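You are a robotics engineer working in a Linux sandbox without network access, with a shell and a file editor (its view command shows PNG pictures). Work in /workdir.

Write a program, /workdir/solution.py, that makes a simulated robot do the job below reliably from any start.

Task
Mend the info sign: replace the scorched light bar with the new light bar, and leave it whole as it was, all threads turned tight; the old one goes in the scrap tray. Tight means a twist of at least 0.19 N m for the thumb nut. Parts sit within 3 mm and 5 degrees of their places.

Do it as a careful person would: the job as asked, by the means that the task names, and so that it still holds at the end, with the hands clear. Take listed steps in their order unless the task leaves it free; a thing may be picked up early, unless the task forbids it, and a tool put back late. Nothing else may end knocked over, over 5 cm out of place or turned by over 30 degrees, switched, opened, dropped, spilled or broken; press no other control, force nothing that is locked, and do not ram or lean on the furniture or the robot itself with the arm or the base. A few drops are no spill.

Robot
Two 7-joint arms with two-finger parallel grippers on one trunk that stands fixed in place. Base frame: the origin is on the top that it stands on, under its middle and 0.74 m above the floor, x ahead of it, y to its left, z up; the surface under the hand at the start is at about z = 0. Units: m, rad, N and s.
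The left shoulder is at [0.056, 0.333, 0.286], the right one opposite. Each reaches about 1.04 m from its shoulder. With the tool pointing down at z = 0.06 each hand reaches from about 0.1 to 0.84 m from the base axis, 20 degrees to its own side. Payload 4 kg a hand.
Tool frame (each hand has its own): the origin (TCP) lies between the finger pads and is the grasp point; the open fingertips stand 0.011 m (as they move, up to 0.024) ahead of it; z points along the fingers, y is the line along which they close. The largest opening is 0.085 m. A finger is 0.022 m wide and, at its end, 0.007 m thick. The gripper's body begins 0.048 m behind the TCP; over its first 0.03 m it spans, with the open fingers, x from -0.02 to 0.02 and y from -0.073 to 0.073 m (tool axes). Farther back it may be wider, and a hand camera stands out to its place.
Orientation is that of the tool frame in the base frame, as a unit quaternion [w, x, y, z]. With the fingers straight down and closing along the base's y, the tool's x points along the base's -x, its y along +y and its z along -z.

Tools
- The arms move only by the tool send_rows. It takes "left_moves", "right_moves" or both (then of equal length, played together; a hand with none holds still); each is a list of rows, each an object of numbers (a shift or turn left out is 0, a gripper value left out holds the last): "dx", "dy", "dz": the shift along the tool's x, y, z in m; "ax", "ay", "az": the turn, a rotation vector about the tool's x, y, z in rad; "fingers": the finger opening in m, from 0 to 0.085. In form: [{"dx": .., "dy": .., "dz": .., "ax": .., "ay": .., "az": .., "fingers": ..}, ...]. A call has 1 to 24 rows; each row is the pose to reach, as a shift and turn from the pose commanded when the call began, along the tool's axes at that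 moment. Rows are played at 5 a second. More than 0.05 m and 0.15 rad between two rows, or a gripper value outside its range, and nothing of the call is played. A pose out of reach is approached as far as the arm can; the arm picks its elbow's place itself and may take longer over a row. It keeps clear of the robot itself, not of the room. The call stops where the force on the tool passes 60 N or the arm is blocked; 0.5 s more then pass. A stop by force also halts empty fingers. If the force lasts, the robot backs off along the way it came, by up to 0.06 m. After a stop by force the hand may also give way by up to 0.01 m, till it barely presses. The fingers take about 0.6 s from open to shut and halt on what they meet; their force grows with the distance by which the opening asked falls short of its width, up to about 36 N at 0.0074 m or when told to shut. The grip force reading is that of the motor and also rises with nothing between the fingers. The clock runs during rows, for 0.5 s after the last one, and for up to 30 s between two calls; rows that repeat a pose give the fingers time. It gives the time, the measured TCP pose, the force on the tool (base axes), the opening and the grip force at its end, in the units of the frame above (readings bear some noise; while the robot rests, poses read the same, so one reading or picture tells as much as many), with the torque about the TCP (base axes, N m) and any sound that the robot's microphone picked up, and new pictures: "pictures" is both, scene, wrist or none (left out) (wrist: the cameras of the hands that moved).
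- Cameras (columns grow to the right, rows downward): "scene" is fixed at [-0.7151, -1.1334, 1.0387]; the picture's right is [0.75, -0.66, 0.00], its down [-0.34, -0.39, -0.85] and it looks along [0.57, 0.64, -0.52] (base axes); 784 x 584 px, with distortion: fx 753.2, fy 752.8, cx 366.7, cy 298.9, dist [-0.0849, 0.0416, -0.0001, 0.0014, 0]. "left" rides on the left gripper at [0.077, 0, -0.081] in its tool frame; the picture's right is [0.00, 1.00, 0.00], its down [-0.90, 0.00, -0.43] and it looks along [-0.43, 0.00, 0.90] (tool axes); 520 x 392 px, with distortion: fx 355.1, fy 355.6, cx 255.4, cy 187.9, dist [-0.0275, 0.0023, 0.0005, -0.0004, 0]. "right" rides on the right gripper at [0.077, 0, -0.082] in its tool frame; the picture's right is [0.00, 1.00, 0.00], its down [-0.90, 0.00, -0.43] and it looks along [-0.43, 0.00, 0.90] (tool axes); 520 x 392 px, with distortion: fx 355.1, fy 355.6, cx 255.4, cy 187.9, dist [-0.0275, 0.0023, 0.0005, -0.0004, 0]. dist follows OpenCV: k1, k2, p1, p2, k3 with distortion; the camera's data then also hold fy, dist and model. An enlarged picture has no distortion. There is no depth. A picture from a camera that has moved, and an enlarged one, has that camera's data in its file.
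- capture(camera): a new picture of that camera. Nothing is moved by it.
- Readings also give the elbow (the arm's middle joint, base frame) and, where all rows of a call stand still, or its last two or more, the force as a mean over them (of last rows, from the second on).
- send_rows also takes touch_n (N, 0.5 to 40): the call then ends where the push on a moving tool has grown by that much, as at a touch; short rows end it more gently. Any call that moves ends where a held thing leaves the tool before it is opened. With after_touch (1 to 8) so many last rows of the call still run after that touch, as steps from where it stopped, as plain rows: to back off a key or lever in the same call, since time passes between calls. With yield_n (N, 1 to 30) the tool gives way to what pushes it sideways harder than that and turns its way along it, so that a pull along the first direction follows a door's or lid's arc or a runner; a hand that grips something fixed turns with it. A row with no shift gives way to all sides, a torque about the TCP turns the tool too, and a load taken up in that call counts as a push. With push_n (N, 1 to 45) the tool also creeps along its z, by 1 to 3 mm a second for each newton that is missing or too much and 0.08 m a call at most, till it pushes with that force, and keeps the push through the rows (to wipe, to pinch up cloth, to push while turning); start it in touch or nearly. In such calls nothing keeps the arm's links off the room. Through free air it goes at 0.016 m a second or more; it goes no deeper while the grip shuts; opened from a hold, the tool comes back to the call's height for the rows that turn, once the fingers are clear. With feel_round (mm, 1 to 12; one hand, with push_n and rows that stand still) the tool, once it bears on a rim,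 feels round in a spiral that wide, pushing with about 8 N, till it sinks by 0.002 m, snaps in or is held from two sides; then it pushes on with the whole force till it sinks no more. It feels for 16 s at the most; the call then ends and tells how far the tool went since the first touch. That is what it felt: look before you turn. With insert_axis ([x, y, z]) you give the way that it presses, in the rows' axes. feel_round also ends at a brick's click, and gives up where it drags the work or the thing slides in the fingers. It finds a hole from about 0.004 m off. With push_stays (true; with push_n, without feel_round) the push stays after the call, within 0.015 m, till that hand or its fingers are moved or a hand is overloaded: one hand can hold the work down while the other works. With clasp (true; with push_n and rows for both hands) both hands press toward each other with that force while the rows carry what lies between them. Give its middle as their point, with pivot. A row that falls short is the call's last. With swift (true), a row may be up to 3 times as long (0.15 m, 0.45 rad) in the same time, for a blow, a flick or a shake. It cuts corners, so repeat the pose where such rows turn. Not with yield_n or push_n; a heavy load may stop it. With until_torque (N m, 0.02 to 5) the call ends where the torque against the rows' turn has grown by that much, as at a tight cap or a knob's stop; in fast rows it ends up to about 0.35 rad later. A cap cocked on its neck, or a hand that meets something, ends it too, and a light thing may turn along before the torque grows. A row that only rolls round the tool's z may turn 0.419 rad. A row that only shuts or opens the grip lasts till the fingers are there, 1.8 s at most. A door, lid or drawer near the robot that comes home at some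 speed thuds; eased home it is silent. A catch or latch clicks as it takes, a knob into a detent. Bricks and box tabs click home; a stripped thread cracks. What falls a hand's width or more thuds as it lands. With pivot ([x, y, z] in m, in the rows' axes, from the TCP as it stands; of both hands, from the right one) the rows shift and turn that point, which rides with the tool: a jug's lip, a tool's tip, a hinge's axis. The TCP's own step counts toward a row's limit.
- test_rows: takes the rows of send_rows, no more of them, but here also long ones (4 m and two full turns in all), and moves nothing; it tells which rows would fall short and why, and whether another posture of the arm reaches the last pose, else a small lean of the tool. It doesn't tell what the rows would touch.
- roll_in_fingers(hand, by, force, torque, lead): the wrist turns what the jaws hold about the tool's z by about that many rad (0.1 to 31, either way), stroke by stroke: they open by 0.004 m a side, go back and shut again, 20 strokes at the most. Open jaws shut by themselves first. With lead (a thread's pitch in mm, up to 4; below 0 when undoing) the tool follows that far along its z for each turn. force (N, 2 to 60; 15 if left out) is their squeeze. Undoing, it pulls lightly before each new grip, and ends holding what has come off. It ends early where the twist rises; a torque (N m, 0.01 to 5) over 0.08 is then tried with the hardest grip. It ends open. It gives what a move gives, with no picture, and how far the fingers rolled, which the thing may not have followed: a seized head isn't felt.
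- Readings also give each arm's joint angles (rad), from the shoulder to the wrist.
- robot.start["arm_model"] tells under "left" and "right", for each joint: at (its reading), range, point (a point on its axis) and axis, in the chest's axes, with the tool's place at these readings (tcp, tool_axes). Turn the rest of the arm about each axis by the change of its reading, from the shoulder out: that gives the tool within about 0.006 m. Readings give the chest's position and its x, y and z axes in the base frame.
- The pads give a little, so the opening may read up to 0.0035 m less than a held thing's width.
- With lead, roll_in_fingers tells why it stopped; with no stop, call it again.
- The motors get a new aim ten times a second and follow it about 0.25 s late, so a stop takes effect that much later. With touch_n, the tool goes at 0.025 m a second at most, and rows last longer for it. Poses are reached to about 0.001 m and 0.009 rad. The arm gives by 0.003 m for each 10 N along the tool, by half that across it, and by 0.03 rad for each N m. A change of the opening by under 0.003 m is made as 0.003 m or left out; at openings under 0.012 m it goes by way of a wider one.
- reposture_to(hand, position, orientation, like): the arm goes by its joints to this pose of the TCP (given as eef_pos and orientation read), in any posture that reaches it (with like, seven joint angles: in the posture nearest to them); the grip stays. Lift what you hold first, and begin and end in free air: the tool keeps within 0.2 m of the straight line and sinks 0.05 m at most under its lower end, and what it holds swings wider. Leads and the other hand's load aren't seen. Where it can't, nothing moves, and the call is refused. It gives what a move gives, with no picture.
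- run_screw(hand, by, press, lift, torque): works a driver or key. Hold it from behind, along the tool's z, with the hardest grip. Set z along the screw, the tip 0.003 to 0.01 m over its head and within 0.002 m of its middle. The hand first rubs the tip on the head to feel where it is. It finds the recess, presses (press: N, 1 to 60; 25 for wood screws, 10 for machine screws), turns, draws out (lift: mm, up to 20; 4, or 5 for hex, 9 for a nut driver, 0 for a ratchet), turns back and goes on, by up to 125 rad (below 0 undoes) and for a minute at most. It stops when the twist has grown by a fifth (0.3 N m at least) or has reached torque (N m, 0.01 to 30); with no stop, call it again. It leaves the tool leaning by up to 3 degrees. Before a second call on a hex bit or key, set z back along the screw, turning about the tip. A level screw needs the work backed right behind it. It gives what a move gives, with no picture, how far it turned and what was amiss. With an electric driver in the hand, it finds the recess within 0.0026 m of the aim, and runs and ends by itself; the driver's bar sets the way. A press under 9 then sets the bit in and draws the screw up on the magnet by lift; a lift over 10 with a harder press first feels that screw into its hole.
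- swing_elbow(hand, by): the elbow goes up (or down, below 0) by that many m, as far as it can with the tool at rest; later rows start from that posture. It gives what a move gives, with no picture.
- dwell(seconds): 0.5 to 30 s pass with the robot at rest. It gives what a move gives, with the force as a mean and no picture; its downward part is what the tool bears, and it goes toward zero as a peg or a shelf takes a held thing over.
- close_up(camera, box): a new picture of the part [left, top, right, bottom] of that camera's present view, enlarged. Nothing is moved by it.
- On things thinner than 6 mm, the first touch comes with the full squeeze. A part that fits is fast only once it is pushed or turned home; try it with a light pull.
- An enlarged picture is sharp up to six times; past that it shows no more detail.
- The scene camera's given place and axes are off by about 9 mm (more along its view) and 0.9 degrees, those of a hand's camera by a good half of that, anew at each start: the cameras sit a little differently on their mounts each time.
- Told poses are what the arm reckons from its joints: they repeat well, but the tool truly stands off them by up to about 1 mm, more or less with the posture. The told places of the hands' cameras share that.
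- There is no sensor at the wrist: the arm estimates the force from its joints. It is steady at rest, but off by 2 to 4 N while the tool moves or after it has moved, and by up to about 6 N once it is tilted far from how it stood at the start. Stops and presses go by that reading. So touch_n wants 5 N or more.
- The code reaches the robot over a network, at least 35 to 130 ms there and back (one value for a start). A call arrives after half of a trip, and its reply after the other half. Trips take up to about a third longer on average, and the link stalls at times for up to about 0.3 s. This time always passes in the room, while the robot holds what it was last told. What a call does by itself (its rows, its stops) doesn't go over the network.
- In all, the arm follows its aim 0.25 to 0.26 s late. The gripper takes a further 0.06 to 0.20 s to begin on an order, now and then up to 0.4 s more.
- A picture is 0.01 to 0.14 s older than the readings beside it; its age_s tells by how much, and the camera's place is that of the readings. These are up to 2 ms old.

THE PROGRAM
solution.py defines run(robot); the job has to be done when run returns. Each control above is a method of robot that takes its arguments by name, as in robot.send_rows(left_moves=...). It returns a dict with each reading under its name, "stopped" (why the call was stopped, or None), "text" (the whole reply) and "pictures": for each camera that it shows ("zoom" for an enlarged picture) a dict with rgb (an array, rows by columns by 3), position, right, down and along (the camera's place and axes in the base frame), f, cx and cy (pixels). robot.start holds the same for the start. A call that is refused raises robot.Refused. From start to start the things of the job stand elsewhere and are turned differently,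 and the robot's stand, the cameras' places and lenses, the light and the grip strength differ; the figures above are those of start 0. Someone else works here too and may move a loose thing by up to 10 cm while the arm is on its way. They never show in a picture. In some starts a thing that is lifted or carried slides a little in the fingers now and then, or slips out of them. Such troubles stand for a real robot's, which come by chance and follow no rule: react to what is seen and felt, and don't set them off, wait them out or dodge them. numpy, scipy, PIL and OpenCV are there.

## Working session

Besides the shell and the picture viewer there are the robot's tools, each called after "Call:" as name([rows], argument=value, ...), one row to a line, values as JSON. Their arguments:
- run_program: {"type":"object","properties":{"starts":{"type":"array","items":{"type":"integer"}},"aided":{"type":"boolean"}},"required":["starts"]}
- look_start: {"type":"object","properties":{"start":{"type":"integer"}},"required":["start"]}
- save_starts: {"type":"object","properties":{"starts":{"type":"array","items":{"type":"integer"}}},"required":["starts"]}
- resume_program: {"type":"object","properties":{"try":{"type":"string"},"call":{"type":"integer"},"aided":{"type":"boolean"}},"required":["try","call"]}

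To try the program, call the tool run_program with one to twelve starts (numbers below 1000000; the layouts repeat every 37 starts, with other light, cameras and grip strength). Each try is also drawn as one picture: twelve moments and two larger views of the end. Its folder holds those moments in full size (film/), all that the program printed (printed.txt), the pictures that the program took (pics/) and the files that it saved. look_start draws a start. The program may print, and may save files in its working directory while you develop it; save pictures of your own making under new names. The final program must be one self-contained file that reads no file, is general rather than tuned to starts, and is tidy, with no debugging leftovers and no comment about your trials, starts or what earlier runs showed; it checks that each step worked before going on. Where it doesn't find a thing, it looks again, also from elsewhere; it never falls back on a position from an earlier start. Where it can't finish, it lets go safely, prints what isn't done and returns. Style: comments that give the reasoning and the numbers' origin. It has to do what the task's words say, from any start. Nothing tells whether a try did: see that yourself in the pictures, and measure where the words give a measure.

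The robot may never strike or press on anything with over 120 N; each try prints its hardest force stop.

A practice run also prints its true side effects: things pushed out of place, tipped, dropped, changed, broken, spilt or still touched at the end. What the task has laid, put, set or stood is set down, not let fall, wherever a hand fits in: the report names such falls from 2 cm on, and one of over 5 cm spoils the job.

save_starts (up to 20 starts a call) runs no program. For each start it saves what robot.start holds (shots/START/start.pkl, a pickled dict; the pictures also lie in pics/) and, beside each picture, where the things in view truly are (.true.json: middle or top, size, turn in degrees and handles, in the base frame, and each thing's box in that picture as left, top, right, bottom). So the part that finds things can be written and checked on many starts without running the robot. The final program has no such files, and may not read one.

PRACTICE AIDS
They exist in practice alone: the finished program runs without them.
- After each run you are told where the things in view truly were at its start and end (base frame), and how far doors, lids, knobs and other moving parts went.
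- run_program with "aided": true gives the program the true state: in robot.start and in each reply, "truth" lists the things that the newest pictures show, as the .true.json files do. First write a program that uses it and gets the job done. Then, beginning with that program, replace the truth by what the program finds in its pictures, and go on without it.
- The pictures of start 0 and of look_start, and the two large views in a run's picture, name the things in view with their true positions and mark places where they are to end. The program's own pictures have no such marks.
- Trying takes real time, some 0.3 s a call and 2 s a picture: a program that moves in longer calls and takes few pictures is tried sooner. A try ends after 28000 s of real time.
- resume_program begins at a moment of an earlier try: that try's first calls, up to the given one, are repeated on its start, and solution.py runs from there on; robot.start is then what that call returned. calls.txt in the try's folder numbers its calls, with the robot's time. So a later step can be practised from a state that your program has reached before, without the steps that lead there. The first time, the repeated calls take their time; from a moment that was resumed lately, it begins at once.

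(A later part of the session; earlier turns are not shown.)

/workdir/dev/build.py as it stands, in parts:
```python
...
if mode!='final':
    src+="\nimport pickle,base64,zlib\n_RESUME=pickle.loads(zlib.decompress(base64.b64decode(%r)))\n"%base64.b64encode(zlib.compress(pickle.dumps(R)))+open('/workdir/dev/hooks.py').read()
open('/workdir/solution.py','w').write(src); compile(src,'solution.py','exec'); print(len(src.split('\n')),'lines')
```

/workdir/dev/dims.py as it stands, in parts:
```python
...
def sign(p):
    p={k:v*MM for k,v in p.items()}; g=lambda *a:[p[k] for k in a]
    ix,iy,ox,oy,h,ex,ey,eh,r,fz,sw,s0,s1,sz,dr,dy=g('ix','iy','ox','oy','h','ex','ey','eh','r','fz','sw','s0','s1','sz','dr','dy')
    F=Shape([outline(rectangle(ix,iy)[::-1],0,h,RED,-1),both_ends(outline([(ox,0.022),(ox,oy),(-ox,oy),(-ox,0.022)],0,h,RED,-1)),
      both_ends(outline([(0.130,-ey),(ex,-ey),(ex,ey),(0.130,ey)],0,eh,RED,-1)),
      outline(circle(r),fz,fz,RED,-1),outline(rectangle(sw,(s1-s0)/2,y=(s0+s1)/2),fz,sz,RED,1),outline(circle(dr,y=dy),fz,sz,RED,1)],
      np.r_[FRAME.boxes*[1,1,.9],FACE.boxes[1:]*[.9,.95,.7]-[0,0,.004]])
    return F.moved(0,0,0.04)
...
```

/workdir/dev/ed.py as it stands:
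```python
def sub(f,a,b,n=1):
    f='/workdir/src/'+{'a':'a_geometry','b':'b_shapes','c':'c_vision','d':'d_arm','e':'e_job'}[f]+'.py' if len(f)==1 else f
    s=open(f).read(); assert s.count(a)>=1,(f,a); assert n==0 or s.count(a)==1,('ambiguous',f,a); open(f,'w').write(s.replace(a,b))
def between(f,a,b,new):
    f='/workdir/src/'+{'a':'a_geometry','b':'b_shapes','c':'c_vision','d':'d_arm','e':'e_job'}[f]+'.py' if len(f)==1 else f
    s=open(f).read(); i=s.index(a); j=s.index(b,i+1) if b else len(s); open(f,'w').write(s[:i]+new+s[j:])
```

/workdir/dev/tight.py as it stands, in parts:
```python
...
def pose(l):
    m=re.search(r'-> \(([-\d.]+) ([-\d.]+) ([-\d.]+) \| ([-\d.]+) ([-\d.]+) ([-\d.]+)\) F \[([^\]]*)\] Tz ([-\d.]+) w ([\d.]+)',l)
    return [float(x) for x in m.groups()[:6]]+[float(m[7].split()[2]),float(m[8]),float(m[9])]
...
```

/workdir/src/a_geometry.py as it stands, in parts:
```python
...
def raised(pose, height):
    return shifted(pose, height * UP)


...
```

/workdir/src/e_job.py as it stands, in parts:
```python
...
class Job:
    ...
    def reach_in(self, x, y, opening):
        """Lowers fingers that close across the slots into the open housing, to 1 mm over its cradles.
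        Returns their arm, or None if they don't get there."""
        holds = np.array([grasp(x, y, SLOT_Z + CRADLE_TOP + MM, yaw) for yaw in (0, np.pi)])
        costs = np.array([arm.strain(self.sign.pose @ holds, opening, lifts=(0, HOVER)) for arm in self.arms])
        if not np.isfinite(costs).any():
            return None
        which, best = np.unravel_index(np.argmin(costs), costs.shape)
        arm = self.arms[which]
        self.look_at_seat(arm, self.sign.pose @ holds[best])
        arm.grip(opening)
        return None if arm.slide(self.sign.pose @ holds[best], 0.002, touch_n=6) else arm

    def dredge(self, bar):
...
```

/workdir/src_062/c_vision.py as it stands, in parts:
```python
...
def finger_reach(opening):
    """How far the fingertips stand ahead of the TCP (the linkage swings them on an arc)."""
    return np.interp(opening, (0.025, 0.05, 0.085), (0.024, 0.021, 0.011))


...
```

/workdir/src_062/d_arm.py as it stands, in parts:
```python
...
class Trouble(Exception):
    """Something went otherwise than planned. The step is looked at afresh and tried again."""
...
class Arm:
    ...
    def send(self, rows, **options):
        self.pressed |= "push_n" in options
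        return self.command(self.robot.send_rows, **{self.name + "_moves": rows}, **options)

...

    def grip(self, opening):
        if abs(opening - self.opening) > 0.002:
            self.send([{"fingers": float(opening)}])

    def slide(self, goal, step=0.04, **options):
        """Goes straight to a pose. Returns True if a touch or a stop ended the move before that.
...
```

```bash
cd /workdir && awk '/DROP/{f++} f==2' runs/072_start253/log.txt | awk '/== dredge/{f=1} f' | sed -e 's/ q \[[^]]*\]//' | cut -c1-260 | grep -vE 'measure sign|swin' | head -70
```

```text
 411  984.9 == dredge scorched bar
 411  984.9 == reach_in   
 412  988.6     L repo   -> (433.7 156.1 138.9 | -0.25 0.07 -94.62) F [-0.7  0.8 -1.4] Tz 0.21 w 0.0852  
 414  989.6     L send 2x{'dy': 0.0005, 'dz': 0.0649, 'ax': 0.0006, 'ay': -0.0005, 'az': -0.0019}  -> (434.2 155.7 73.6 | -0.33 0.15 -94.62) F [ 0.2  1.  -1.8] Tz 0.03 w 0.0852  
 416  991.0     L send 1x{'fingers': 0.05}  -> (434.1 155.8 73.9 | -0.33 0.15 -94.62) F [ 0.4  1.1 -1.8] Tz 0.01 w 0.05  
 417  995.3     L send 19x{'dx': 0.0006, 'dy': -0.0009, 'dz': 0.0369, 'ax': -0.0042, 'ay': -0.0029, 'az': -0.0028} {'touch_n': 6} -> (435.0 156.0 40.4 | 0.41 -0.23 -94.13) F [0.9 2.3 2.2] Tz 0.11 w 0.0504  
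 417  995.3    reach_in = left
 418  996.7     L send 1x{'fingers': 0.0}  -> (442.9 156.0 46.7 | 1.39 -0.36 -94.13) F [-0.4  2.9  4.3] Tz 0.11 w 0.014 STOP stopped in row 1 (left hand): the force on the tool passed its limit at 60 N (the readings are from after the  TEXT ['stops so far: 1, 
 418  996.7 == lift left scorched bar
 419  997.9     L send 1x{'dx': -0.0001, 'dy': 0.0004, 'dz': -0.016} {'touch_n': 8} -> (443.8 156.0 59.9 | 1.31 -0.28 -94.13) F [ 0.6  2.  -2.6] Tz 0.04 w 0.014  TEXT ['stops so far: 1, the hardest at 60 N']
 419  997.9 == park_load left
 419  997.9 == put_down left 
 419  997.9 == lower left  
 420  999.1     L send 2x{'dx': -0.0003, 'dy': 0.0015, 'dz': -0.0673}  -> (442.7 156.4 127.8 | 1.31 -0.28 -94.13) F [ 0.2  1.1 -2.2] Tz 0.18 w 0.014  TEXT ['stops so far: 1, the hardest at 60 N']
 421 1001.6     L repo   -> (250.0 90.0 127.4 | 1.46 -0.33 -89.84) F [-0.2  1.8 -1.8] Tz -0.03 w 0.014  TEXT ['stops so far: 1, the hardest at 60 N']
 422 1006.9     L send 24x{'dx': 0.0003, 'dy': -0.0012, 'dz': 0.0472} {'touch_n': 6} -> (249.7 90.2 80.3 | 1.38 -0.25 -89.84) F [-2.1  1.6 -2.2] Tz 0.15 w 0.014  TEXT ['stops so far: 1, the hardest at 60 N']
 423 1012.3     L send 24x{'dy': -0.0009, 'dz': 0.0472, 'ax': -0.0013, 'ay': -0.0013} {'touch_n': 6} -> (250.1 89.6 33.0 | 1.46 -0.33 -89.84) F [ 0.3  1.4 -1.2] Tz 0.15 w 0.014  TEXT ['stops so far: 1, the hardest at 60 N']
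 424 1013.5     L send 3x{'dx': 0.0004, 'dy': -0.0002, 'dz': 0.0058} {'touch_n': 6} -> (250.1 89.9 26.5 | 1.46 -0.33 -89.84) F [ 0.4  1.9 -1.3] Tz 0.13 w 0.014  TEXT ['stops so far: 1, the hardest at 60 N']
 424 1013.5 TROUBLE the scorched bar found nothing to stand on
 424 1013.5 EXPTROUBLE the scorched bar found nothing to stand on
 424 1013.5 == park_load left
 424 1013.5 == put_down left 
 424 1013.5 == lower left  
 425 1014.9     L send 3x{'dx': -0.0006, 'dy': 0.0026, 'dz': -0.1007}  -> (250.0 90.8 127.6 | 1.54 -0.25 -89.84) F [ 0.2  1.2 -2.8] Tz -0.08 w 0.014  TEXT ['stops so far: 1, the hardest at 60 N']
 426 1015.7     L repo   -> (249.9 90.6 127.3 | 1.54 -0.25 -89.84) F [ 0.2  1.2 -2.8] Tz -0.07 w 0.014  TEXT ['stops so far: 1, the hardest at 60 N']
 427 1021.1     L send 24x{'dx': 0.0002, 'dy': -0.0013, 'dz': 0.0471} {'touch_n': 6} -> (250.3 90.4 80.2 | 1.38 -0.25 -89.84) F [-0.4  0.9 -1.4] Tz 0.07 w 0.014  TEXT ['stops so far: 1, the hardest at 60 N']
 428 1026.5     L send 24x{'dx': 0.0004, 'dy': -0.0015, 'dz': 0.0471, 'ax': -0.0025} {'touch_n': 6} -> (249.7 90.7 32.9 | 1.54 -0.25 -89.84) F [-1.3  2.  -2.3] Tz 0.12 w 0.014  TEXT ['stops so far: 1, the hardest at 60 N']
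 429 1027.6     L send 3x{'dx': -0.0001, 'dz': 0.0057} {'touch_n': 6} -> (249.7 90.7 26.9 | 1.54 -0.25 -89.84) F [ 0.1  0.4 -2.5] Tz 0.17 w 0.014  TEXT ['stops so far: 1, the hardest at 60 N']
 429 1027.6 TROUBLE the scorched bar found nothing to stand on
 429 1027.6 EXPTROUBLE the scorched bar found nothing to stand on
 429 1027.6 == park_load left
 429 1027.6 == put_down left 
 429 1027.6 == lower left  
 430 1029.0     L send 3x{'dx': -0.0004, 'dy': 0.0027, 'dz': -0.1004}  -> (249.3 90.7 128.4 | 1.62 -0.33 -89.84) F [ 0.1  1.3 -2.2] Tz -0.01 w 0.014  TEXT ['stops so far: 1, the hardest at 60 N']
 431 1029.8     L repo   -> (249.4 90.4 127.1 | 1.54 -0.25 -89.84) F [ 0.2  1.  -1.8] Tz 0.04 w 0.014  TEXT ['stops so far: 1, the hardest at 60 N']
 432 1035.1     L send 24x{'dx': 0.0002, 'dy': -0.0013, 'dz': 0.0479} {'touch_n': 6} -> (250.0 90.3 79.5 | 1.38 -0.25 -89.84) F [-0.6  2.1 -2.7] Tz 0.09 w 0.014  TEXT ['stops so far: 1, the hardest at 60 N']
 433 1040.5     L send 24x{'dx': 0.0003, 'dy': -0.0017, 'dz': 0.0465, 'ax': -0.0025} {'touch_n': 6} -> (249.5 90.1 33.0 | 1.46 -0.33 -89.84) F [-0.1  1.8 -1.5] Tz 0.06 w 0.014  TEXT ['stops so far: 1, the hardest at 60 N']
 434 1041.7     L send 3x{'dx': 0.0003, 'dy': -0.0002, 'dz': 0.0058, 'ax': -0.0014, 'ay': 0.0014} {'touch_n': 6} -> (249.3 91.1 27.1 | 1.46 -0.33 -89.84) F [-1.2  1.5 -1.7] Tz -0.04 w 0.014  TEXT ['stops so far: 1, the hardest at 60 N']
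 434 1041.7 TROUBLE the scorched bar found nothing to stand on
 434 1041.7 EXPTROUBLE the scorched bar found nothing to stand on
 434 1041.7 == park_load left
 434 1041.7 == put_down left 
 434 1041.7 == lower left  
 435 1043.2     L send 3x{'dx': -0.0006, 'dy': 0.0025, 'dz': -0.1001}  -> (248.9 90.9 127.2 | 1.54 -0.41 -89.84) F [-1.2  0.4 -4.1] Tz -0.05 w 0.014  TEXT ['stops so far: 1, the hardest at 60 N']
 436 1044.0     L repo   -> (249.7 89.6 127.0 | 1.46 -0.33 -89.84) F [-0.7  0.7 -3.3] Tz -0.08 w 0.014  TEXT ['stops so far: 1, the hardest at 60 N']
 437 1049.3     L send 24x{'dx': 0.0003, 'dy': -0.0012, 'dz': 0.0479} {'touch_n': 6} -> (249.6 90.2 79.5 | 1.38 -0.25 -89.84) F [-0.3  0.6 -1.7] Tz 0.07 w 0.014  TEXT ['stops so far: 1, the hardest at 60 N']
 438 1054.7     L send 24x{'dx': -0.0003, 'dy': -0.001, 'dz': 0.0465, 'ax': -0.0013, 'ay': -0.0013} {'touch_n': 6} -> (250.6 89.6 33.2 | 1.46 -0.33 -89.84) F [ 0.   2.  -1.4] Tz -0.02 w 0.014  TEXT ['stops so far: 1, the hardest at 60 N']
 439 1056.1     L send 4x{'dy': -0.0011, 'dz': 0.006} {'touch_n': 6} -> (249.4 89.4 26.8 | 1.46 -0.33 -89.84) F [ 0.2  1.7 -1.8] Tz 0.17 w 0.014  TEXT ['stops so far: 1, the hardest at 60 N']
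 439 1056.1 TROUBLE the scorched bar found nothing to stand on
 439 1056.1 == park_load left
 439 1056.1 == put_down left 
 439 1056.1 == lower left  
 440 1057.4     L send 3x{'dx': -0.0006, 'dy': 0.0026, 'dz': -0.1004}  -> (248.6 89.8 127.5 | 1.54 -0.41 -89.84) F [ 0.7  0.2 -4. ] Tz 0.07 w 0.014  TEXT ['stops so far: 1, the hardest at 60 N']
 441 1058.2     L repo   -> (249.5 90.3 127.2 | 1.46 -0.32 -90.00) F [ 0.8  0.6 -3.3] Tz 0.06 w 0.014  TEXT ['stops so far: 1, the hardest at 60 N']
 442 1063.5     L send 24x{'dx': 0.0003, 'dy': -0.0012, 'dz': 0.0471} {'touch_n': 6} -> (250.1 89.9 80.4 | 1.38 -0.24 -89.92) F [-0.6  1.7 -2.2] Tz 0.1 w 0.014  TEXT ['stops so far: 1, the hardest at 60 N']
 443 1068.9     L send 24x{'dx': 0.0006, 'dy': -0.0017, 'dz': 0.0473, 'ax': -0.0013, 'ay': -0.0013, 'az': 0.0012} {'touch_n': 6} -> (249.6 91.0 33.1 | 1.38 -0.24 -89.92) F [-0.7  2.  -1.4] Tz 0.09 w 0.014  TEXT ['stops so far: 1, the hardest at 60 N']
 444 1070.1     L send 3x{'dx': -0.0007, 'dy': -0.0002, 'dz': 0.0059, 'ax': -0.0014, 'ay': -0.0014, 'az': 0.0014} {'touch_n': 6} -> (249.3 89.5 26.5 | 1.46 -0.33 -89.84) F [ 0.2  1.6 -2.8] Tz 0.1 w 0.014  TEXT ['stops so far: 1, the hardest at 60 N']
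 444 1070.1 TROUBLE the scorched bar found nothing to stand on
 444 1070.1 == park_load left
 444 1070.1 == put_down left 
 444 1070.1 == lower left  
 445 1071.4     L send 3x{'dx': -0.0006, 'dy': 0.0026, 'dz': -0.1007}  -> (249.0 89.9 128.0 | 1.70 -0.57 -90.00) F [-1.5  1.  -3.4] Tz 0.1 w 0.014  TEXT ['stops so far: 1, the hardest at 60 N']
 446 1072.2     L repo   -> (249.8 90.7 127.6 | 1.54 -0.41 -89.84) F [-1.5  0.4 -3.1] Tz 0.1 w 0.014  TEXT ['stops so far: 1, the hardest at 60 N']
 447 1077.6     L send 24x{'dx': 0.0003, 'dy': -0.0013, 'dz': 0.0472} {'touch_n': 6} -> (249.8 90.3 79.8 | 1.54 -0.41 -89.84) F [-0.5  1.2 -2.7] Tz 0.0 w 0.014  TEXT ['stops so far: 1, the hardest at 60 N']
 448 1082.9     L send 24x{'dx': 0.0007, 'dy': -0.0013, 'dz': 0.0468} {'touch_n': 6} -> (250.2 90.9 33.1 | 1.54 -0.41 -89.84) F [-1.3  1.2 -2. ] Tz 0.16 w 0.014  TEXT ['stops so far: 1, the hardest at 60 N']
 449 1084.1     L send 3x{'dx': -0.0002, 'dy': -0.0006, 'dz': 0.0059} {'touch_n': 6} -> (249.4 90.0 26.7 | 1.54 -0.41 -89.84) F [ 0.2  0.4 -1.3] Tz 0.14 w 0.014  TEXT ['stops so far: 1, the hardest at 60 N']
 449 1084.1 TROUBLE the scorched bar found nothing to stand on
 449 1084.1 == park_load left
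 449 1084.1 == put_down left 
 449 1084.1 == lower left  
```

```bash
cd /workdir && awk '/DROP/{f++} f==1' runs/072_start246/log.txt | grep -E 'dredge|reach_in =|TROUBLE|recognise|turn_bar|park|STOP|fingers.: 0.0\}' | sed -e 's/ q \[[^]]*\]//' | cut -c1-230 | head -50
```

```text
 287  693.1 recognise_bar (425.7 219.8 12.1 | -57.30 0.06 -91.87) tilt 90 z-axis [ 1.   -0.03  0.  ] s1.00 n194 TRUE [434. 219.] z5 y-92.0 t90
 287  693.1 == dredge scorched bar
 294  710.2     L send 18x{'dx': 0.0001, 'dz': 0.0358, 'ax': 0.0057, 'ay': 0.0036, 'az': -0.0026} {'touch_n': 6} -> (411.4 208.0 43.3 | 0.33 -0.16 -91.21) F [ 0.8  0.3 -1.3] Tz 0.09 w 0.0503 STOP stopped in row 18 (left hand): the
 301  716.6     L send 1x{'fingers': 0.0}  -> (433.4 310.8 71.5 | -0.32 -0.17 -91.30) F [-0.2  1.   0.2] Tz 0.01 w 0.0  
 302  720.3     L send 18x{'dx': 0.0012, 'dy': 0.001, 'dz': 0.0343, 'ax': -0.0039, 'ay': -0.0028, 'az': -0.0025} {'touch_n': 6} -> (434.6 311.4 46.4 | -0.32 -0.33 -91.30) F [-1.5  1.8 -0.7] Tz -0.04 w 0.0 STOP stopped in row 16 (l
 309  727.5     L send 1x{'fingers': 0.0}  -> (430.0 104.2 73.5 | 0.01 -0.65 -90.97) F [-3.  -1.  -1.3] Tz 0.09 w 0.0  
 310  731.9    reach_in = left
 319  745.2    reach_in = left
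 320  746.5     L send 1x{'fingers': 0.0}  -> (434.6 311.3 37.6 | 0.17 -0.65 -91.30) F [-0.7  0.   0.3] Tz 0.11 w 0.0148  
 321  747.7 == park_load left
 326  764.4     L send 24x{'dx': 0.0006, 'dy': -0.0004, 'dz': 0.0463, 'ax': -0.0013, 'ay': 0.0013, 'az': -0.0025} {'touch_n': 6} -> (200.2 698.0 32.4 | 0.16 -0.49 -90.00) F [-0.2  0.5  1.2] Tz 0.13 w 0.0148 STOP stopped in row 22 
 332  768.8    dredge = 1.0
 355  827.7 recognise_bar (191.0 607.7 6.6 | -57.30 0.01 -89.79) tilt 90 z-axis [1. 0. 0.] s1.00 n194 TRUE [201. 607.] z0 y-90.0 t90
 355  827.7 == turn_bar scorched bar
 361  834.3     L send 1x{'dx': 0.0008, 'dy': -0.0004, 'dz': 0.0345, 'ax': -0.0006, 'ay': 0.0001, 'az': 0.0022} {'touch_n': 8} -> (198.2 627.7 35.5 | 0.32 -0.00 -89.68) F [-1.7 -0.2 -0.4] Tz -0.01 w 0.0289 STOP stopped in row 1 (l
 361  834.3 TROUBLE the left arm met something on its way
 361  834.3 EXPTROUBLE the left arm met something on its way
 387  896.6 recognise_bar (220.1 546.3 6.9 | -57.30 0.06 -91.45) tilt 90 z-axis [ 1.   -0.03  0.  ] s1.00 n194 TRUE [230. 546.] z0 y-92.0 t90
 387  896.6 == turn_bar scorched bar
 394  904.3     L send 1x{'fingers': 0.0}  -> (228.3 571.0 30.3 | -0.01 -11.77 -91.47) F [-0.1  0.6  0.9] Tz -0.11 w 0.0148  
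 396  906.6     L send 2x{'dx': -0.014, 'dz': -0.0675}  -> (228.2 571.1 115.1 | -0.00 -11.61 -91.55) F [-2.3  1.4 -2.1] Tz 0.27 w 0.0 STOP stopped in row 2 (left hand): the held thing left the tool; the commanded pose is now the m
 396  906.6 TROUBLE the scorched bar slipped out of the fingers
 396  906.6 EXPTROUBLE the scorched bar slipped out of the fingers
 417  963.4 recognise_bar (208.0 550.0 -0.2 | -0.07 0.04 82.54) tilt 0 z-axis [-0.  0.  1.] s0.96 n276 TRUE [209. 550.] z0 y-98.0 t0
 424  971.5     L send 1x{'fingers': 0.0}  -> (211.8 575.0 30.1 | -0.23 -11.89 -97.91) F [0.6 1.1 0.7] Tz 0.04 w 0.0181  
 426  973.7     L send 2x{'dx': -0.0144, 'dy': -0.0003, 'dz': -0.0678}  -> (210.8 574.8 116.2 | -0.01 -11.48 -97.91) F [-0.9  0.8 -1.5] Tz 0.24 w 0.0 STOP stopped in row 2 (left hand): the held thing left the tool; the commanded p
 426  973.7 EXPTROUBLE the scorched bar slipped out of the fingers
 450 1030.6 recognise_bar (206.1 555.2 6.7 | -57.30 0.02 -99.14) tilt 90 z-axis [-0.99  0.16 -0.  ] s0.98 n194 TRUE [199. 557.] z0 y-99.0 t90
 450 1030.6 == turn_bar scorched bar
 457 1038.2     L send 1x{'fingers': 0.0}  -> (201.7 576.6 27.9 | 0.21 0.42 -99.24) F [-0.6  0.8 -0.3] Tz 0.12 w 0.0148  
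 466 1061.0     R send 1x{'fingers': 0.0}  -> (430.0 -12.4 192.1 | 40.53 -0.13 0.37) F [0.9 0.9 0.2] Tz 0.47 w 0.0181  
 470 1068.1 == park_load right
 475 1078.3     R send 14x{'dx': -0.0002, 'dz': 0.027} {'touch_n': 6} -> (220.5 -40.2 25.1 | 0.08 0.41 89.84) F [ 1.3 -1.5  1.1] Tz 0.21 w 0.0181 STOP stopped in row 9 (right hand): the force on the tool changed by as much as was 
 509 1157.3 recognise_bar (220.0 -91.5 -1.0 | -0.05 -0.08 90.08) tilt 0 z-axis [-0. -0.  1.] s0.96 n276 TRUE [220. -91.] z0 y90.0 t0
 518 1169.1     L send 1x{'fingers': 0.0}  -> (219.9 -111.5 28.2 | 0.41 0.08 90.32) F [-2.6  1.2  1.2] Tz 0.18 w 0.0181  
 525 1179.1     L send 14x{'dx': -0.0001, 'dy': -0.0001, 'dz': 0.0272} {'touch_n': 6} -> (372.3 -126.1 32.3 | 0.26 0.22 99.66) F [-1.1  0.5  0.6] Tz 0.15 w 0.0181 STOP stopped in row 10 (left hand): the force on the tool changed b
```

View /workdir/runs/072_start253/film.png

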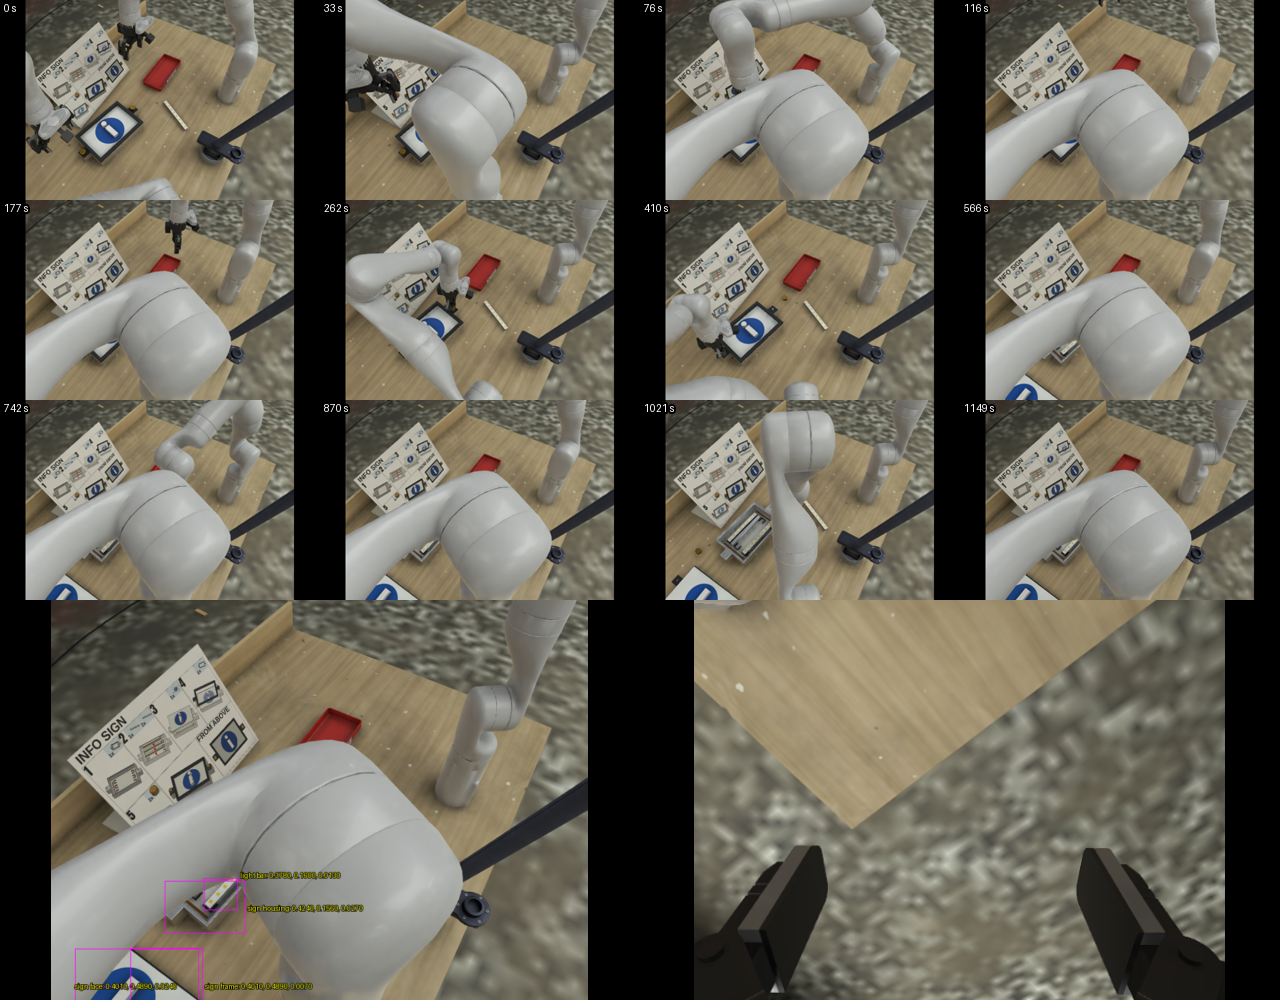

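```bash
cd /workdir && cat > /tmp/e6.py <<'EOF'
import sys; sys.path.insert(0,'/workdir/dev')
from ed import *
sub('d','''    def grip(self, opening):
        if abs(opening - self.opening) > 0.002:
            self.send([{"fingers": float(opening)}])
''','''    def grip(self, opening):
        """Opens or shuts the fingers. A stop by force halts them, and must not pass for a hold."""
        if abs(opening - self.opening) > 0.002 and self.send([{"fingers": float(opening)}]):
            raise Trouble(f"the {self.name} hand's fingers jammed")
''')
sub('e','''        return None if arm.slide(self.sign.pose @ holds[best], 0.002, touch_n=6) else arm
''','''        tool = self.sign.pose @ holds[best]
        deepest = raised(tool, finger_reach(opening) - finger_reach(0))    # the tips sink as they close
        if arm.slide(deepest, 0.002, touch_n=6) or arm.pose[2, 3] - deepest[2, 3] > 0.002:
            return None
        arm.slide(tool)
        return arm
''')
EOF
python /tmp/e6.py && grep -hE "1x\{'fingers'" runs/0[5-7]*/log.txt | grep STOP | sed -e 's/ q \[[^]]*\]//' | cut -c1-250 | head; grep -hE "1x\{'fingers'" runs/0[5-7]*/log.txt | wc -l; grep -c 'TROUBLE' runs/072*/log.txt;  grep -h 'TROUBLE' runs/072*/log.txt | grep -v EXPT | cut -c13-80 | sort | uniq -c | sort -rn
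```

```text
 264  655.5     L send 1x{'fingers': 0.0}  -> (367.4 -56.3 50.4 | -0.69 0.23 114.65) F [1.6 1.5 0.7] Tz -0.13 w 0.0 STOP stopped in row 1 (left hand): the held thing left the tool; the commanded pose is now the measured one 
 310  743.9     L send 1x{'fingers': 0.0}  -> (273.3 -80.5 51.3 | 1.86 -0.30 -133.48) F [ 0.  -1.7  3.4] Tz -0.11 w 0.0 STOP stopped in row 1 (left hand): the held thing left the tool; the commanded pose is now the measured one 
 418  996.7     L send 1x{'fingers': 0.0}  -> (442.9 156.0 46.7 | 1.39 -0.36 -94.13) F [-0.4  2.9  4.3] Tz 0.11 w 0.014 STOP stopped in row 1 (left hand): the force on the tool passed its limit at 60 N (the readings are from after the  TEXT ['stops s
1822
runs/072_start244/log.txt:0
runs/072_start245/log.txt:2
runs/072_start246/log.txt:6
runs/072_start247/log.txt:7
runs/072_start248/log.txt:4
runs/072_start249/log.txt:2
runs/072_start250/log.txt:6
runs/072_start251/log.txt:8
runs/072_start252/log.txt:3
runs/072_start253/log.txt:15
runs/072_start254/log.txt:3
runs/072_start255/log.txt:1
     15 TROUBLE the scorched bar wasn't found
     10 TROUBLE the scorched bar found nothing to stand on
      7 TROUBLE the sign isn't where it was
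      4 TROUBLE the scorched bar slipped out of the fingers
      2 TROUBLE the thumb nut slipped out of the fingers
      2 TROUBLE the scorched bar isn't where it was
      1 TROUBLE the left arm met something on its way
      1 TROUBLE the left arm fell short of its aim
      1 TROUBLE the fingers didn't close on the scorched bar
```

```bash
cd /workdir && python - <<'EOF'
import sys; sys.path.insert(0,'/workdir/dev')
from ed import *
sub('d',"hand's fingers jammed","hand's fingers were stopped")
EOF
for f in runs/072*/log.txt; do grep -B2 -A2 "TROUBLE the sign isn't" $f | sed -e 's/ q \[[^]]*\]//' | cut -c1-200 | grep -E 'measure|likel'; done; grep -B4 -h 'TROUBLE the left arm fell short' runs/072*/log.txt | cut -c1-260; echo; grep -h -A6 '== find_sign' runs/072*/log.txt >/dev/null; awk '/== find_sign/{f=1} f&&/measure sign/{print; f=0}' runs/072*/log.txt | grep -o 's[01]\.[0-9]* n[0-9]*' | sort | awk '{print $1}' | uniq -c | tr '\n' ' '
```

```text
 275  663.8 measure sign (313.8 -104.7 0.4 | -0.00 -0.01 -59.56) d [ 0.26 -0.08  0.35 -0.   -0.01 -2.21] s0.34 n1631 fits 1 TRUE [ 303. -110.] z0 y-51.0 t0
 275  663.8 likeliest (304.8 -111.5 1.7 | 0.07 0.06 128.52) s0.83 n1934
 323  804.3 measure sign (418.0 -44.6 0.3 | 0.01 0.01 -115.39) d [-0.46  1.13  0.29  0.01  0.01  3.24] s0.29 n1598 fits 1 TRUE [428. -50.] z0 y-124.0 t0
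 323  804.3 likeliest (427.4 -49.2 3.4 | -0.01 -0.04 -123.63) s0.80 n1936
 296  710.6 measure sign (285.0 174.3 0.5 | 0.00 -0.01 -112.97) d [ 0.48  3.19  0.45  0.   -0.01 -3.13] s0.28 n1599 fits 1 TRUE [296. 172.] z0 y-105.0 t0
 296  710.6 likeliest (295.9 169.8 1.7 | 0.27 0.01 75.01) s0.74 n1934
 500 1204.9 measure sign (378.7 96.1 0.2 | -0.01 0.04 -82.15) d [ 1.1   1.41  0.16 -0.01  0.04 -4.18] s0.30 n1582 fits 1 TRUE [389.  99.] z0 y-74.0 t0
 500 1204.9 likeliest (390.8 100.2 2.2 | 0.31 -0.03 106.05) s0.75 n1937
 579 1351.8 measure sign (261.0 -66.8 0.3 | 0.01 0.02 -133.80) d [-1.55  0.65  0.28  0.01  0.02  3.83] s0.32 n1577 fits 1 TRUE [253. -57.] z0 y-142.0 t0
 579 1351.8 likeliest (252.4 -58.9 1.6 | 0.02 0.10 37.92) s0.81 n1940
 564 1366.3 measure sign (375.5 79.0 -0.3 | 0.00 0.04 -67.15) d [ 1.98  5.37 -0.3   0.    0.04  0.54] s0.29 n1571 fits 1 TRUE [386.  83.] z0 y-75.0 t0
 564 1366.3 likeliest (386.6 83.5 1.5 | -0.24 0.02 -75.05) s0.77 n1936
 296  704.3 measure sign (422.7 157.8 0.9 | -0.00 0.01 -102.51) d [-0.43  3.04  0.91 -0.    0.01 -3.32] s0.29 n1613 fits 1 TRUE [434. 156.] z0 y-95.0 t0
 296  704.3 likeliest (434.0 155.9 1.5 | 0.30 0.05 85.61) s0.73 n1942
 475 1149.3    reach_in = left
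 476 1150.5     L send 1x{'fingers': 0.0}  -> (371.4 94.9 40.0 | -0.73 -0.02 -79.77) F [-8.9  1.4  6.5] Tz -0.89 w 0.0213 q [ 0.65  0.62  0.01  2.03 -0.04  0.5  -2.35]  
 476 1150.5 == lift left scorched bar
 477 1151.7     L send 1x{'dy': -0.0002, 'dz': -0.016} {'touch_n': 8} -> (377.3 96.7 53.8 | 0.14 -0.18 -77.98) F [ 0.4  1.9 -2.7] Tz -0.15 w 0.0182 q [ 0.66  0.59  0.04  2.02 -0.04  0.52 -2.37]  
 477 1151.7 TROUBLE the left arm fell short of its aim
 477 1151.7 EXPTROUBLE the left arm fell short of its aim

      1 s0.28       3 s0.29       1 s0.30       1 s0.32       1 s0.34       1 s0.69       1 s0.71       1 s0.72       2 s0.73       1 s0.74       2 s0.75       4 s0.76       1 s0.77       6 s0.78       8 s0.79       4 s0.80       6 s0.81       1 s0.83       1 s0.84       8 s0.85       2 s0.86       6 s0.87       3 s0.88       2 s0.89       3 s0.90       2 s0.91 
```

```bash
cd /workdir && for f in runs/0[4-7]*/log.txt; do if awk '/#### step 2 /{f=1} /#### step 3 /{f=0} f&&/close_in/{c=1} END{exit !c}' $f; then echo "== $f"; awk '/#### step 2 /{f=1} /#### step 3 /{f=0} f' $f | grep -E 'measure sign|x\{.d[xy]|TROUBLE' | sed -e 's/ q \[[^]]*\]//' | cut -c1-200; fi; done | tail -60
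```

```text
== runs/058_start116/log.txt
  75  213.8 measure sign (305.5 220.9 -0.2 | 0.08 -0.11 -34.47) d [ 0.62  0.49 -0.23  0.08 -0.11 -0.06] s0.99 n335 fits 1 TRUE [305. 221.] z0 y-34.0 t0
  76  215.0     R send 2x{'dx': 0.0004, 'dy': 0.0005, 'dz': 0.0642, 'ax': 0.0011, 'ay': 0.001, 'az': 0.0008}  -> (297.1 208.3 103.9 | -0.00 0.00 -124.46) F [-1.4 -0.8  1.2] Tz -0.01 w 0.0853  
  79  218.5     R send 1x{'dx': -0.0001, 'dy': 0.0001, 'dz': 0.0364, 'ax': 0.0007, 'ay': -0.002, 'az': 0.0009} {'touch_n': 8} -> (297.1 207.9 67.1 | -0.00 0.00 -124.46) F [0.  1.  0.8] Tz 0.23 w 0.033
  81  222.2     R send 9x{'dx': 0.0137, 'dy': 0.02}  -> (311.6 209.8 66.8 | -0.37 -0.45 -123.95) F [-10.1  -1.1   2.9] Tz 0.3 w 0.0221  
  81  222.2 TROUBLE the right arm fell short of its aim
  83  225.3     R send 2x{'dx': -0.0002, 'dy': -0.0003, 'dz': -0.0417}  -> (320.4 208.1 108.5 | -0.05 -0.10 -124.56) F [-0.7 -0.6  0.5] Tz -0.05 w 0.0304  
  90  246.1 measure sign (318.9 222.6 0.2 | 0.01 0.17 -33.89) d [10.08  9.    0.23  0.01  0.17  0.58] s0.99 n342 fits 1 TRUE [319. 223.] z0 y-34.0 t0
  91  247.4     L send 2x{'dx': 0.0096, 'dy': 0.0103, 'dz': 0.0644, 'ax': 0.0004, 'ay': 0.0006, 'az': -0.0141}  -> (310.8 210.1 102.9 | -0.26 0.01 -123.79) F [-0.7  0.5 -0.2] Tz 0.22 w 0.0853  
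  94  250.8     L send 1x{'dx': 0.0002, 'dy': 0.0002, 'dz': 0.035, 'ax': -0.0038, 'ay': -0.0006, 'az': 0.0008} {'touch_n': 8} -> (310.7 210.4 67.8 | 0.20 -0.11 -123.79) F [0.8 0.2 0.6] Tz 0.13 w 0.033
  96  253.4     L send 4x{'dx': 0.0045, 'dy': 0.01, 'dz': 0.0005}  -> (317.2 209.6 67.9 | -0.16 -0.30 -123.69) F [-7.5  2.   1.1] Tz -0.04 w 0.0221  
  99  256.6     L send 1x{'dx': -0.0002, 'dy': -0.0001, 'dz': -0.035}  -> (317.4 209.3 103.6 | -0.01 -0.26 -123.69) F [-1.1  0.1 -2. ] Tz 0.06 w 0.0343  
 102  259.1     L send 2x{'dx': -0.0003, 'dy': -0.0002, 'dz': -0.065}  -> (317.4 209.5 167.9 | -0.01 -0.26 -123.69) F [-0.7  1.1 -1.6] Tz 0.08 w 0.0853  
 103  259.1 measure sign (325.1 222.0 -0.0 | -0.01 0.17 -33.80) d [-0.77 -0.13 -0.   -0.01  0.17  0.09] s0.91 n712 fits 1 TRUE [325. 222.] z0 y-34.0 t0
== runs/058_start117/log.txt
  68  184.3 measure sign (245.5 -44.0 -0.0 | -0.02 -0.03 -26.55) d [-0.07 -0.12 -0.02 -0.02 -0.03  0.02] s1.00 n391 fits 1 TRUE [245. -45.] z0 y-27.0 t0
  69  185.3     L send 2x{'dy': -0.0002, 'dz': 0.0648, 'ax': 0.0046, 'ay': -0.0041, 'az': 0.0034}  -> (238.8 -57.7 102.6 | -0.18 -0.29 -116.82) F [-0.3 -0.1 -0.9] Tz -0.05 w 0.0852  
  72  188.6     L send 1x{'dx': 0.0005, 'dz': 0.035, 'ax': -0.0021, 'ay': 0.006, 'az': -0.0033} {'touch_n': 8} -> (238.9 -57.3 68.1 | 0.06 0.10 -116.50) F [ 1.5 -0.1 -0.9] Tz -0.11 w 0.034  
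  74  192.1     L send 9x{'dx': 0.0238, 'dy': 0.008}  -> (251.7 -42.9 68.0 | -0.08 -0.35 -116.97) F [-7.1 -5.3 -0.5] Tz -0.32 w 0.0219  
  74  192.1 TROUBLE the left arm fell short of its aim
  76  194.9     L send 2x{'dx': -0.0002, 'dz': -0.0405}  -> (256.8 -39.3 109.3 | -0.07 0.32 -116.50) F [ 1.2 -0.2 -1. ] Tz -0.3 w 0.0304  
  83  210.4 TROUBLE the sign isn't where it was
  83  210.4 measure sign (248.8 -46.6 -0.3 | -0.02 0.14 -26.89) d [ 4.13 -0.85 -0.35 -0.02  0.14 -0.34] s0.32 n324 fits 1 TRUE [257. -31.] z0 y-27.0 t0
  93  232.0 measure sign (257.6 -30.3 0.0 | -0.03 -0.05 -26.82) d [-0.16  0.97  0.04 -0.03 -0.05  0.04] s0.92 n1189 fits 1 TRUE [257. -31.] z0 y-27.0 t0
== runs/059_start116/log.txt
  75  214.0 measure sign (305.3 220.6 -0.4 | 0.04 -0.10 -34.44) d [ 0.63  0.19 -0.36  0.04 -0.1  -0.15] s0.99 n344 fits 1 TRUE [305. 221.] z0 y-34.0 t0
  76  215.2     R send 2x{'dx': 0.0005, 'dy': 0.0007, 'dz': 0.0648, 'ax': 0.0012, 'ay': 0.0009, 'az': 0.0053}  -> (298.0 208.8 103.7 | 0.10 -0.05 -124.21) F [-0.1 -0.4  1.9] Tz 0.05 w 0.0853  
  79  218.7     R send 1x{'dx': -0.0012, 'dy': -0.0009, 'dz': 0.0369, 'ax': 0.001, 'ay': 0.0002, 'az': -0.0075} {'touch_n': 8} -> (295.7 207.4 65.6 | 0.10 -0.05 -124.31) F [0.5 0.3 0.7] Tz 0.25 w 0.03
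  81  222.3     R send 9x{'dx': 0.0139, 'dy': 0.02, 'dz': -0.0003}  -> (311.0 209.2 66.1 | -0.32 -0.61 -123.69) F [-10.9  -0.2   3.9] Tz 0.21 w 0.0221  
  82  223.9     R send 4x{'dx': 0.0037, 'dy': 0.0084, 'dz': -0.0001, 'ax': -0.0074, 'ay': 0.0097, 'az': 0.0107}  -> (318.4 208.6 65.9 | -0.32 -0.35 -123.90) F [-13.8   0.9   0.7] Tz 0.35 w 0.0221  
  85  227.4     R send 1x{'dx': -0.0002, 'dy': -0.0002, 'dz': -0.035}  -> (318.2 208.2 101.6 | -0.36 -0.20 -123.90) F [1.2 0.5 0.3] Tz -0.11 w 0.0343  
  88  229.8     R send 2x{'dx': -0.0002, 'dy': -0.0004, 'dz': -0.065}  -> (318.4 208.3 165.9 | -0.36 -0.20 -123.90) F [-0.2  2.1  0.3] Tz -0.15 w 0.0853  
  89  229.8 measure sign (327.4 222.3 -0.3 | -0.16 0.14 -33.76) d [-0.81  0.05 -0.3  -0.16  0.14  0.68] s0.95 n607 fits 1 TRUE [326. 223.] z0 y-34.0 t0
== runs/059_start117/log.txt
  68  183.5 measure sign (245.4 -43.9 0.1 | -0.03 -0.08 -26.61) d [-0.42 -0.    0.09 -0.03 -0.08  0.01] s0.99 n391 fits 1 TRUE [245. -45.] z0 y-27.0 t0
  69  184.6     L send 2x{'dx': 0.0009, 'dy': -0.0002, 'dz': 0.0648, 'ax': -0.0044, 'ay': 0.0023, 'az': 0.0045}  -> (239.4 -57.2 102.6 | 0.28 0.23 -116.91) F [ 1.1 -1.5 -1.6] Tz -0.07 w 0.0852  
  72  187.8     L send 1x{'dx': -0.0008, 'dy': -0.0004, 'dz': 0.0352, 'ax': 0.0041, 'ay': -0.0044, 'az': -0.0046} {'touch_n': 8} -> (238.6 -57.1 67.9 | 0.10 -0.06 -116.66) F [ 0.7 -0.6 -1.9] Tz 0.01 w
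  74  191.2     L send 9x{'dx': 0.0237, 'dy': 0.0083}  -> (254.0 -42.4 68.0 | 0.11 -0.47 -116.82) F [-5.8 -4.  -0.7] Tz -0.1 w 0.0219  
  75  192.2     L send 2x{'dx': 0.0036, 'dy': 0.0011, 'dz': -0.0001, 'ax': -0.0015, 'ay': 0.0062, 'az': -0.0027}  -> (254.4 -41.8 68.0 | 0.11 -0.47 -116.82) F [-7.4 -7.6 -0.7] Tz -0.16 w 0.0219  
  78  195.5     L send 1x{'dx': -0.0003, 'dz': -0.035}  -> (254.6 -41.8 103.1 | 0.11 -0.47 -116.82) F [ 2.3 -1.4 -1. ] Tz -0.08 w 0.0343  
  81  198.0     L send 2x{'dx': -0.0005, 'dy': 0.0001, 'dz': -0.065}  -> (254.7 -41.7 168.5 | 0.15 -0.63 -116.82) F [ 0.6 -1.5 -0.7] Tz -0.16 w 0.0848  
  82  198.0 measure sign (260.4 -28.5 0.1 | -0.04 0.24 -26.79) d [-0.77 -0.4   0.07 -0.04  0.24 -0.18] s0.98 n521 fits 1 TRUE [260. -30.] z0 y-27.0 t0
== runs/063_start227/log.txt
  74  209.5 measure sign (305.0 221.1 0.2 | 0.10 -0.01 -34.33) d [-0.76 -0.48  0.18  0.1  -0.01 -0.18] s0.99 n337 fits 1 TRUE [305. 221.] z0 y-34.0 t0
  75  210.6     R send 2x{'dx': -0.0005, 'dy': -0.0006, 'dz': 0.064, 'ax': -0.0001, 'ay': 0.0025, 'az': 0.0015}  -> (296.4 208.7 104.0 | -0.05 0.15 -124.21) F [0.5 0.5 2.1] Tz 0.21 w 0.0852  
  78  214.3     R send 1x{'dy': -0.0001, 'dz': 0.0356, 'ax': 0.0016, 'ay': -0.0006, 'az': 0.0026} {'touch_n': 8} -> (296.8 208.6 68.0 | 0.05 0.10 -124.21) F [-0.3 -1.2 -0.1] Tz 0.08 w 0.0343  
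  80  217.8     R send 9x{'dx': 0.0146, 'dy': 0.0214, 'dz': 0.0006}  -> (312.2 210.0 67.9 | -0.47 -0.40 -123.64) F [-14.   -3.4   2.2] Tz -0.06 w 0.0221  
  81  219.2     R send 4x{'dx': 0.0046, 'dy': 0.0096, 'dz': 0.0005, 'ax': -0.0074, 'ay': 0.0097, 'az': 0.0116}  -> (320.0 209.9 67.6 | -0.41 -0.04 -124.21) F [-16.9  -0.7   5.9] Tz 0.26 w 0.0221  
  84  222.5     R send 1x{'dy': -0.0003, 'dz': -0.035}  -> (319.8 209.7 102.7 | -0.46 0.11 -124.21) F [-0.8  1.1  1. ] Tz 0.15 w 0.0343  
  87  224.9     R send 2x{'dx': 0.0002, 'dy': -0.0005, 'dz': -0.065}  -> (319.9 210.0 168.3 | -0.41 -0.04 -124.05) F [ 0.5  0.2 -0.5] Tz 0.11 w 0.0847  
  88  224.9 measure sign (328.1 222.3 0.1 | -0.14 0.27 -34.16) d [-0.   -0.2   0.07 -0.14  0.27  0.16] s1.00 n650 fits 1 TRUE [328. 223.] z0 y-34.0 t0
== runs/063_start228/log.txt
  68  185.0 measure sign (246.2 -45.7 -0.0 | 0.00 -0.07 -26.53) d [-0.25 -0.03 -0.05  0.   -0.07  0.03] s0.99 n415 fits 1 TRUE [245. -45.] z0 y-27.0 t0
  69  186.1     L send 2x{'dx': -0.0002, 'dy': -0.0003, 'dz': 0.0645, 'ax': 0.0082, 'ay': -0.0019, 'az': 0.0022}  -> (239.8 -59.5 102.6 | -0.38 -0.17 -116.40) F [-0.1  1.3  1. ] Tz 0.03 w 0.0851  
  72  189.5     L send 1x{'dx': 0.0003, 'dy': -0.0005, 'dz': 0.035, 'ax': -0.0074, 'ay': 0.0027, 'az': -0.0029} {'touch_n': 8} -> (239.2 -58.7 68.5 | 0.10 -0.06 -116.40) F [0.  0.2 0.9] Tz -0.08 w 0.0
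  74  193.0     L send 9x{'dx': 0.0237, 'dy': 0.0082, 'dz': 0.0003}  -> (252.8 -44.5 68.4 | 0.02 -0.41 -116.97) F [-8.7 -4.2  1.3] Tz -0.11 w 0.022  
  75  194.0     L send 2x{'dx': 0.0047, 'dy': 0.0019, 'dz': 0.0001, 'ax': 0.0002, 'ay': 0.0072, 'az': -0.01}  -> (258.7 -39.6 68.3 | -0.09 -0.35 -115.42) F [-4.8 -2.6  1.4] Tz 0.42 w 0.022  
  78  197.1     L send 1x{'dx': -0.0002, 'dy': -0.0001, 'dz': -0.035}  -> (258.5 -39.8 104.1 | 0.01 -0.41 -115.48) F [-0.4  0.1 -1. ] Tz -0.11 w 0.0346  
  81  199.4     L send 2x{'dx': -0.0004, 'dy': -0.0001, 'dz': -0.065}  -> (258.4 -39.0 169.1 | 0.01 -0.41 -115.48) F [-0.1 -0.1 -1.4] Tz -0.11 w 0.0851  
  82  199.4 measure sign (265.6 -26.9 -0.5 | -0.16 0.18 -25.29) d [-0.38 -0.63 -0.5  -0.16  0.18  1.24] s0.99 n485 fits 1 TRUE [264. -26.] z0 y-25.0 t0
```

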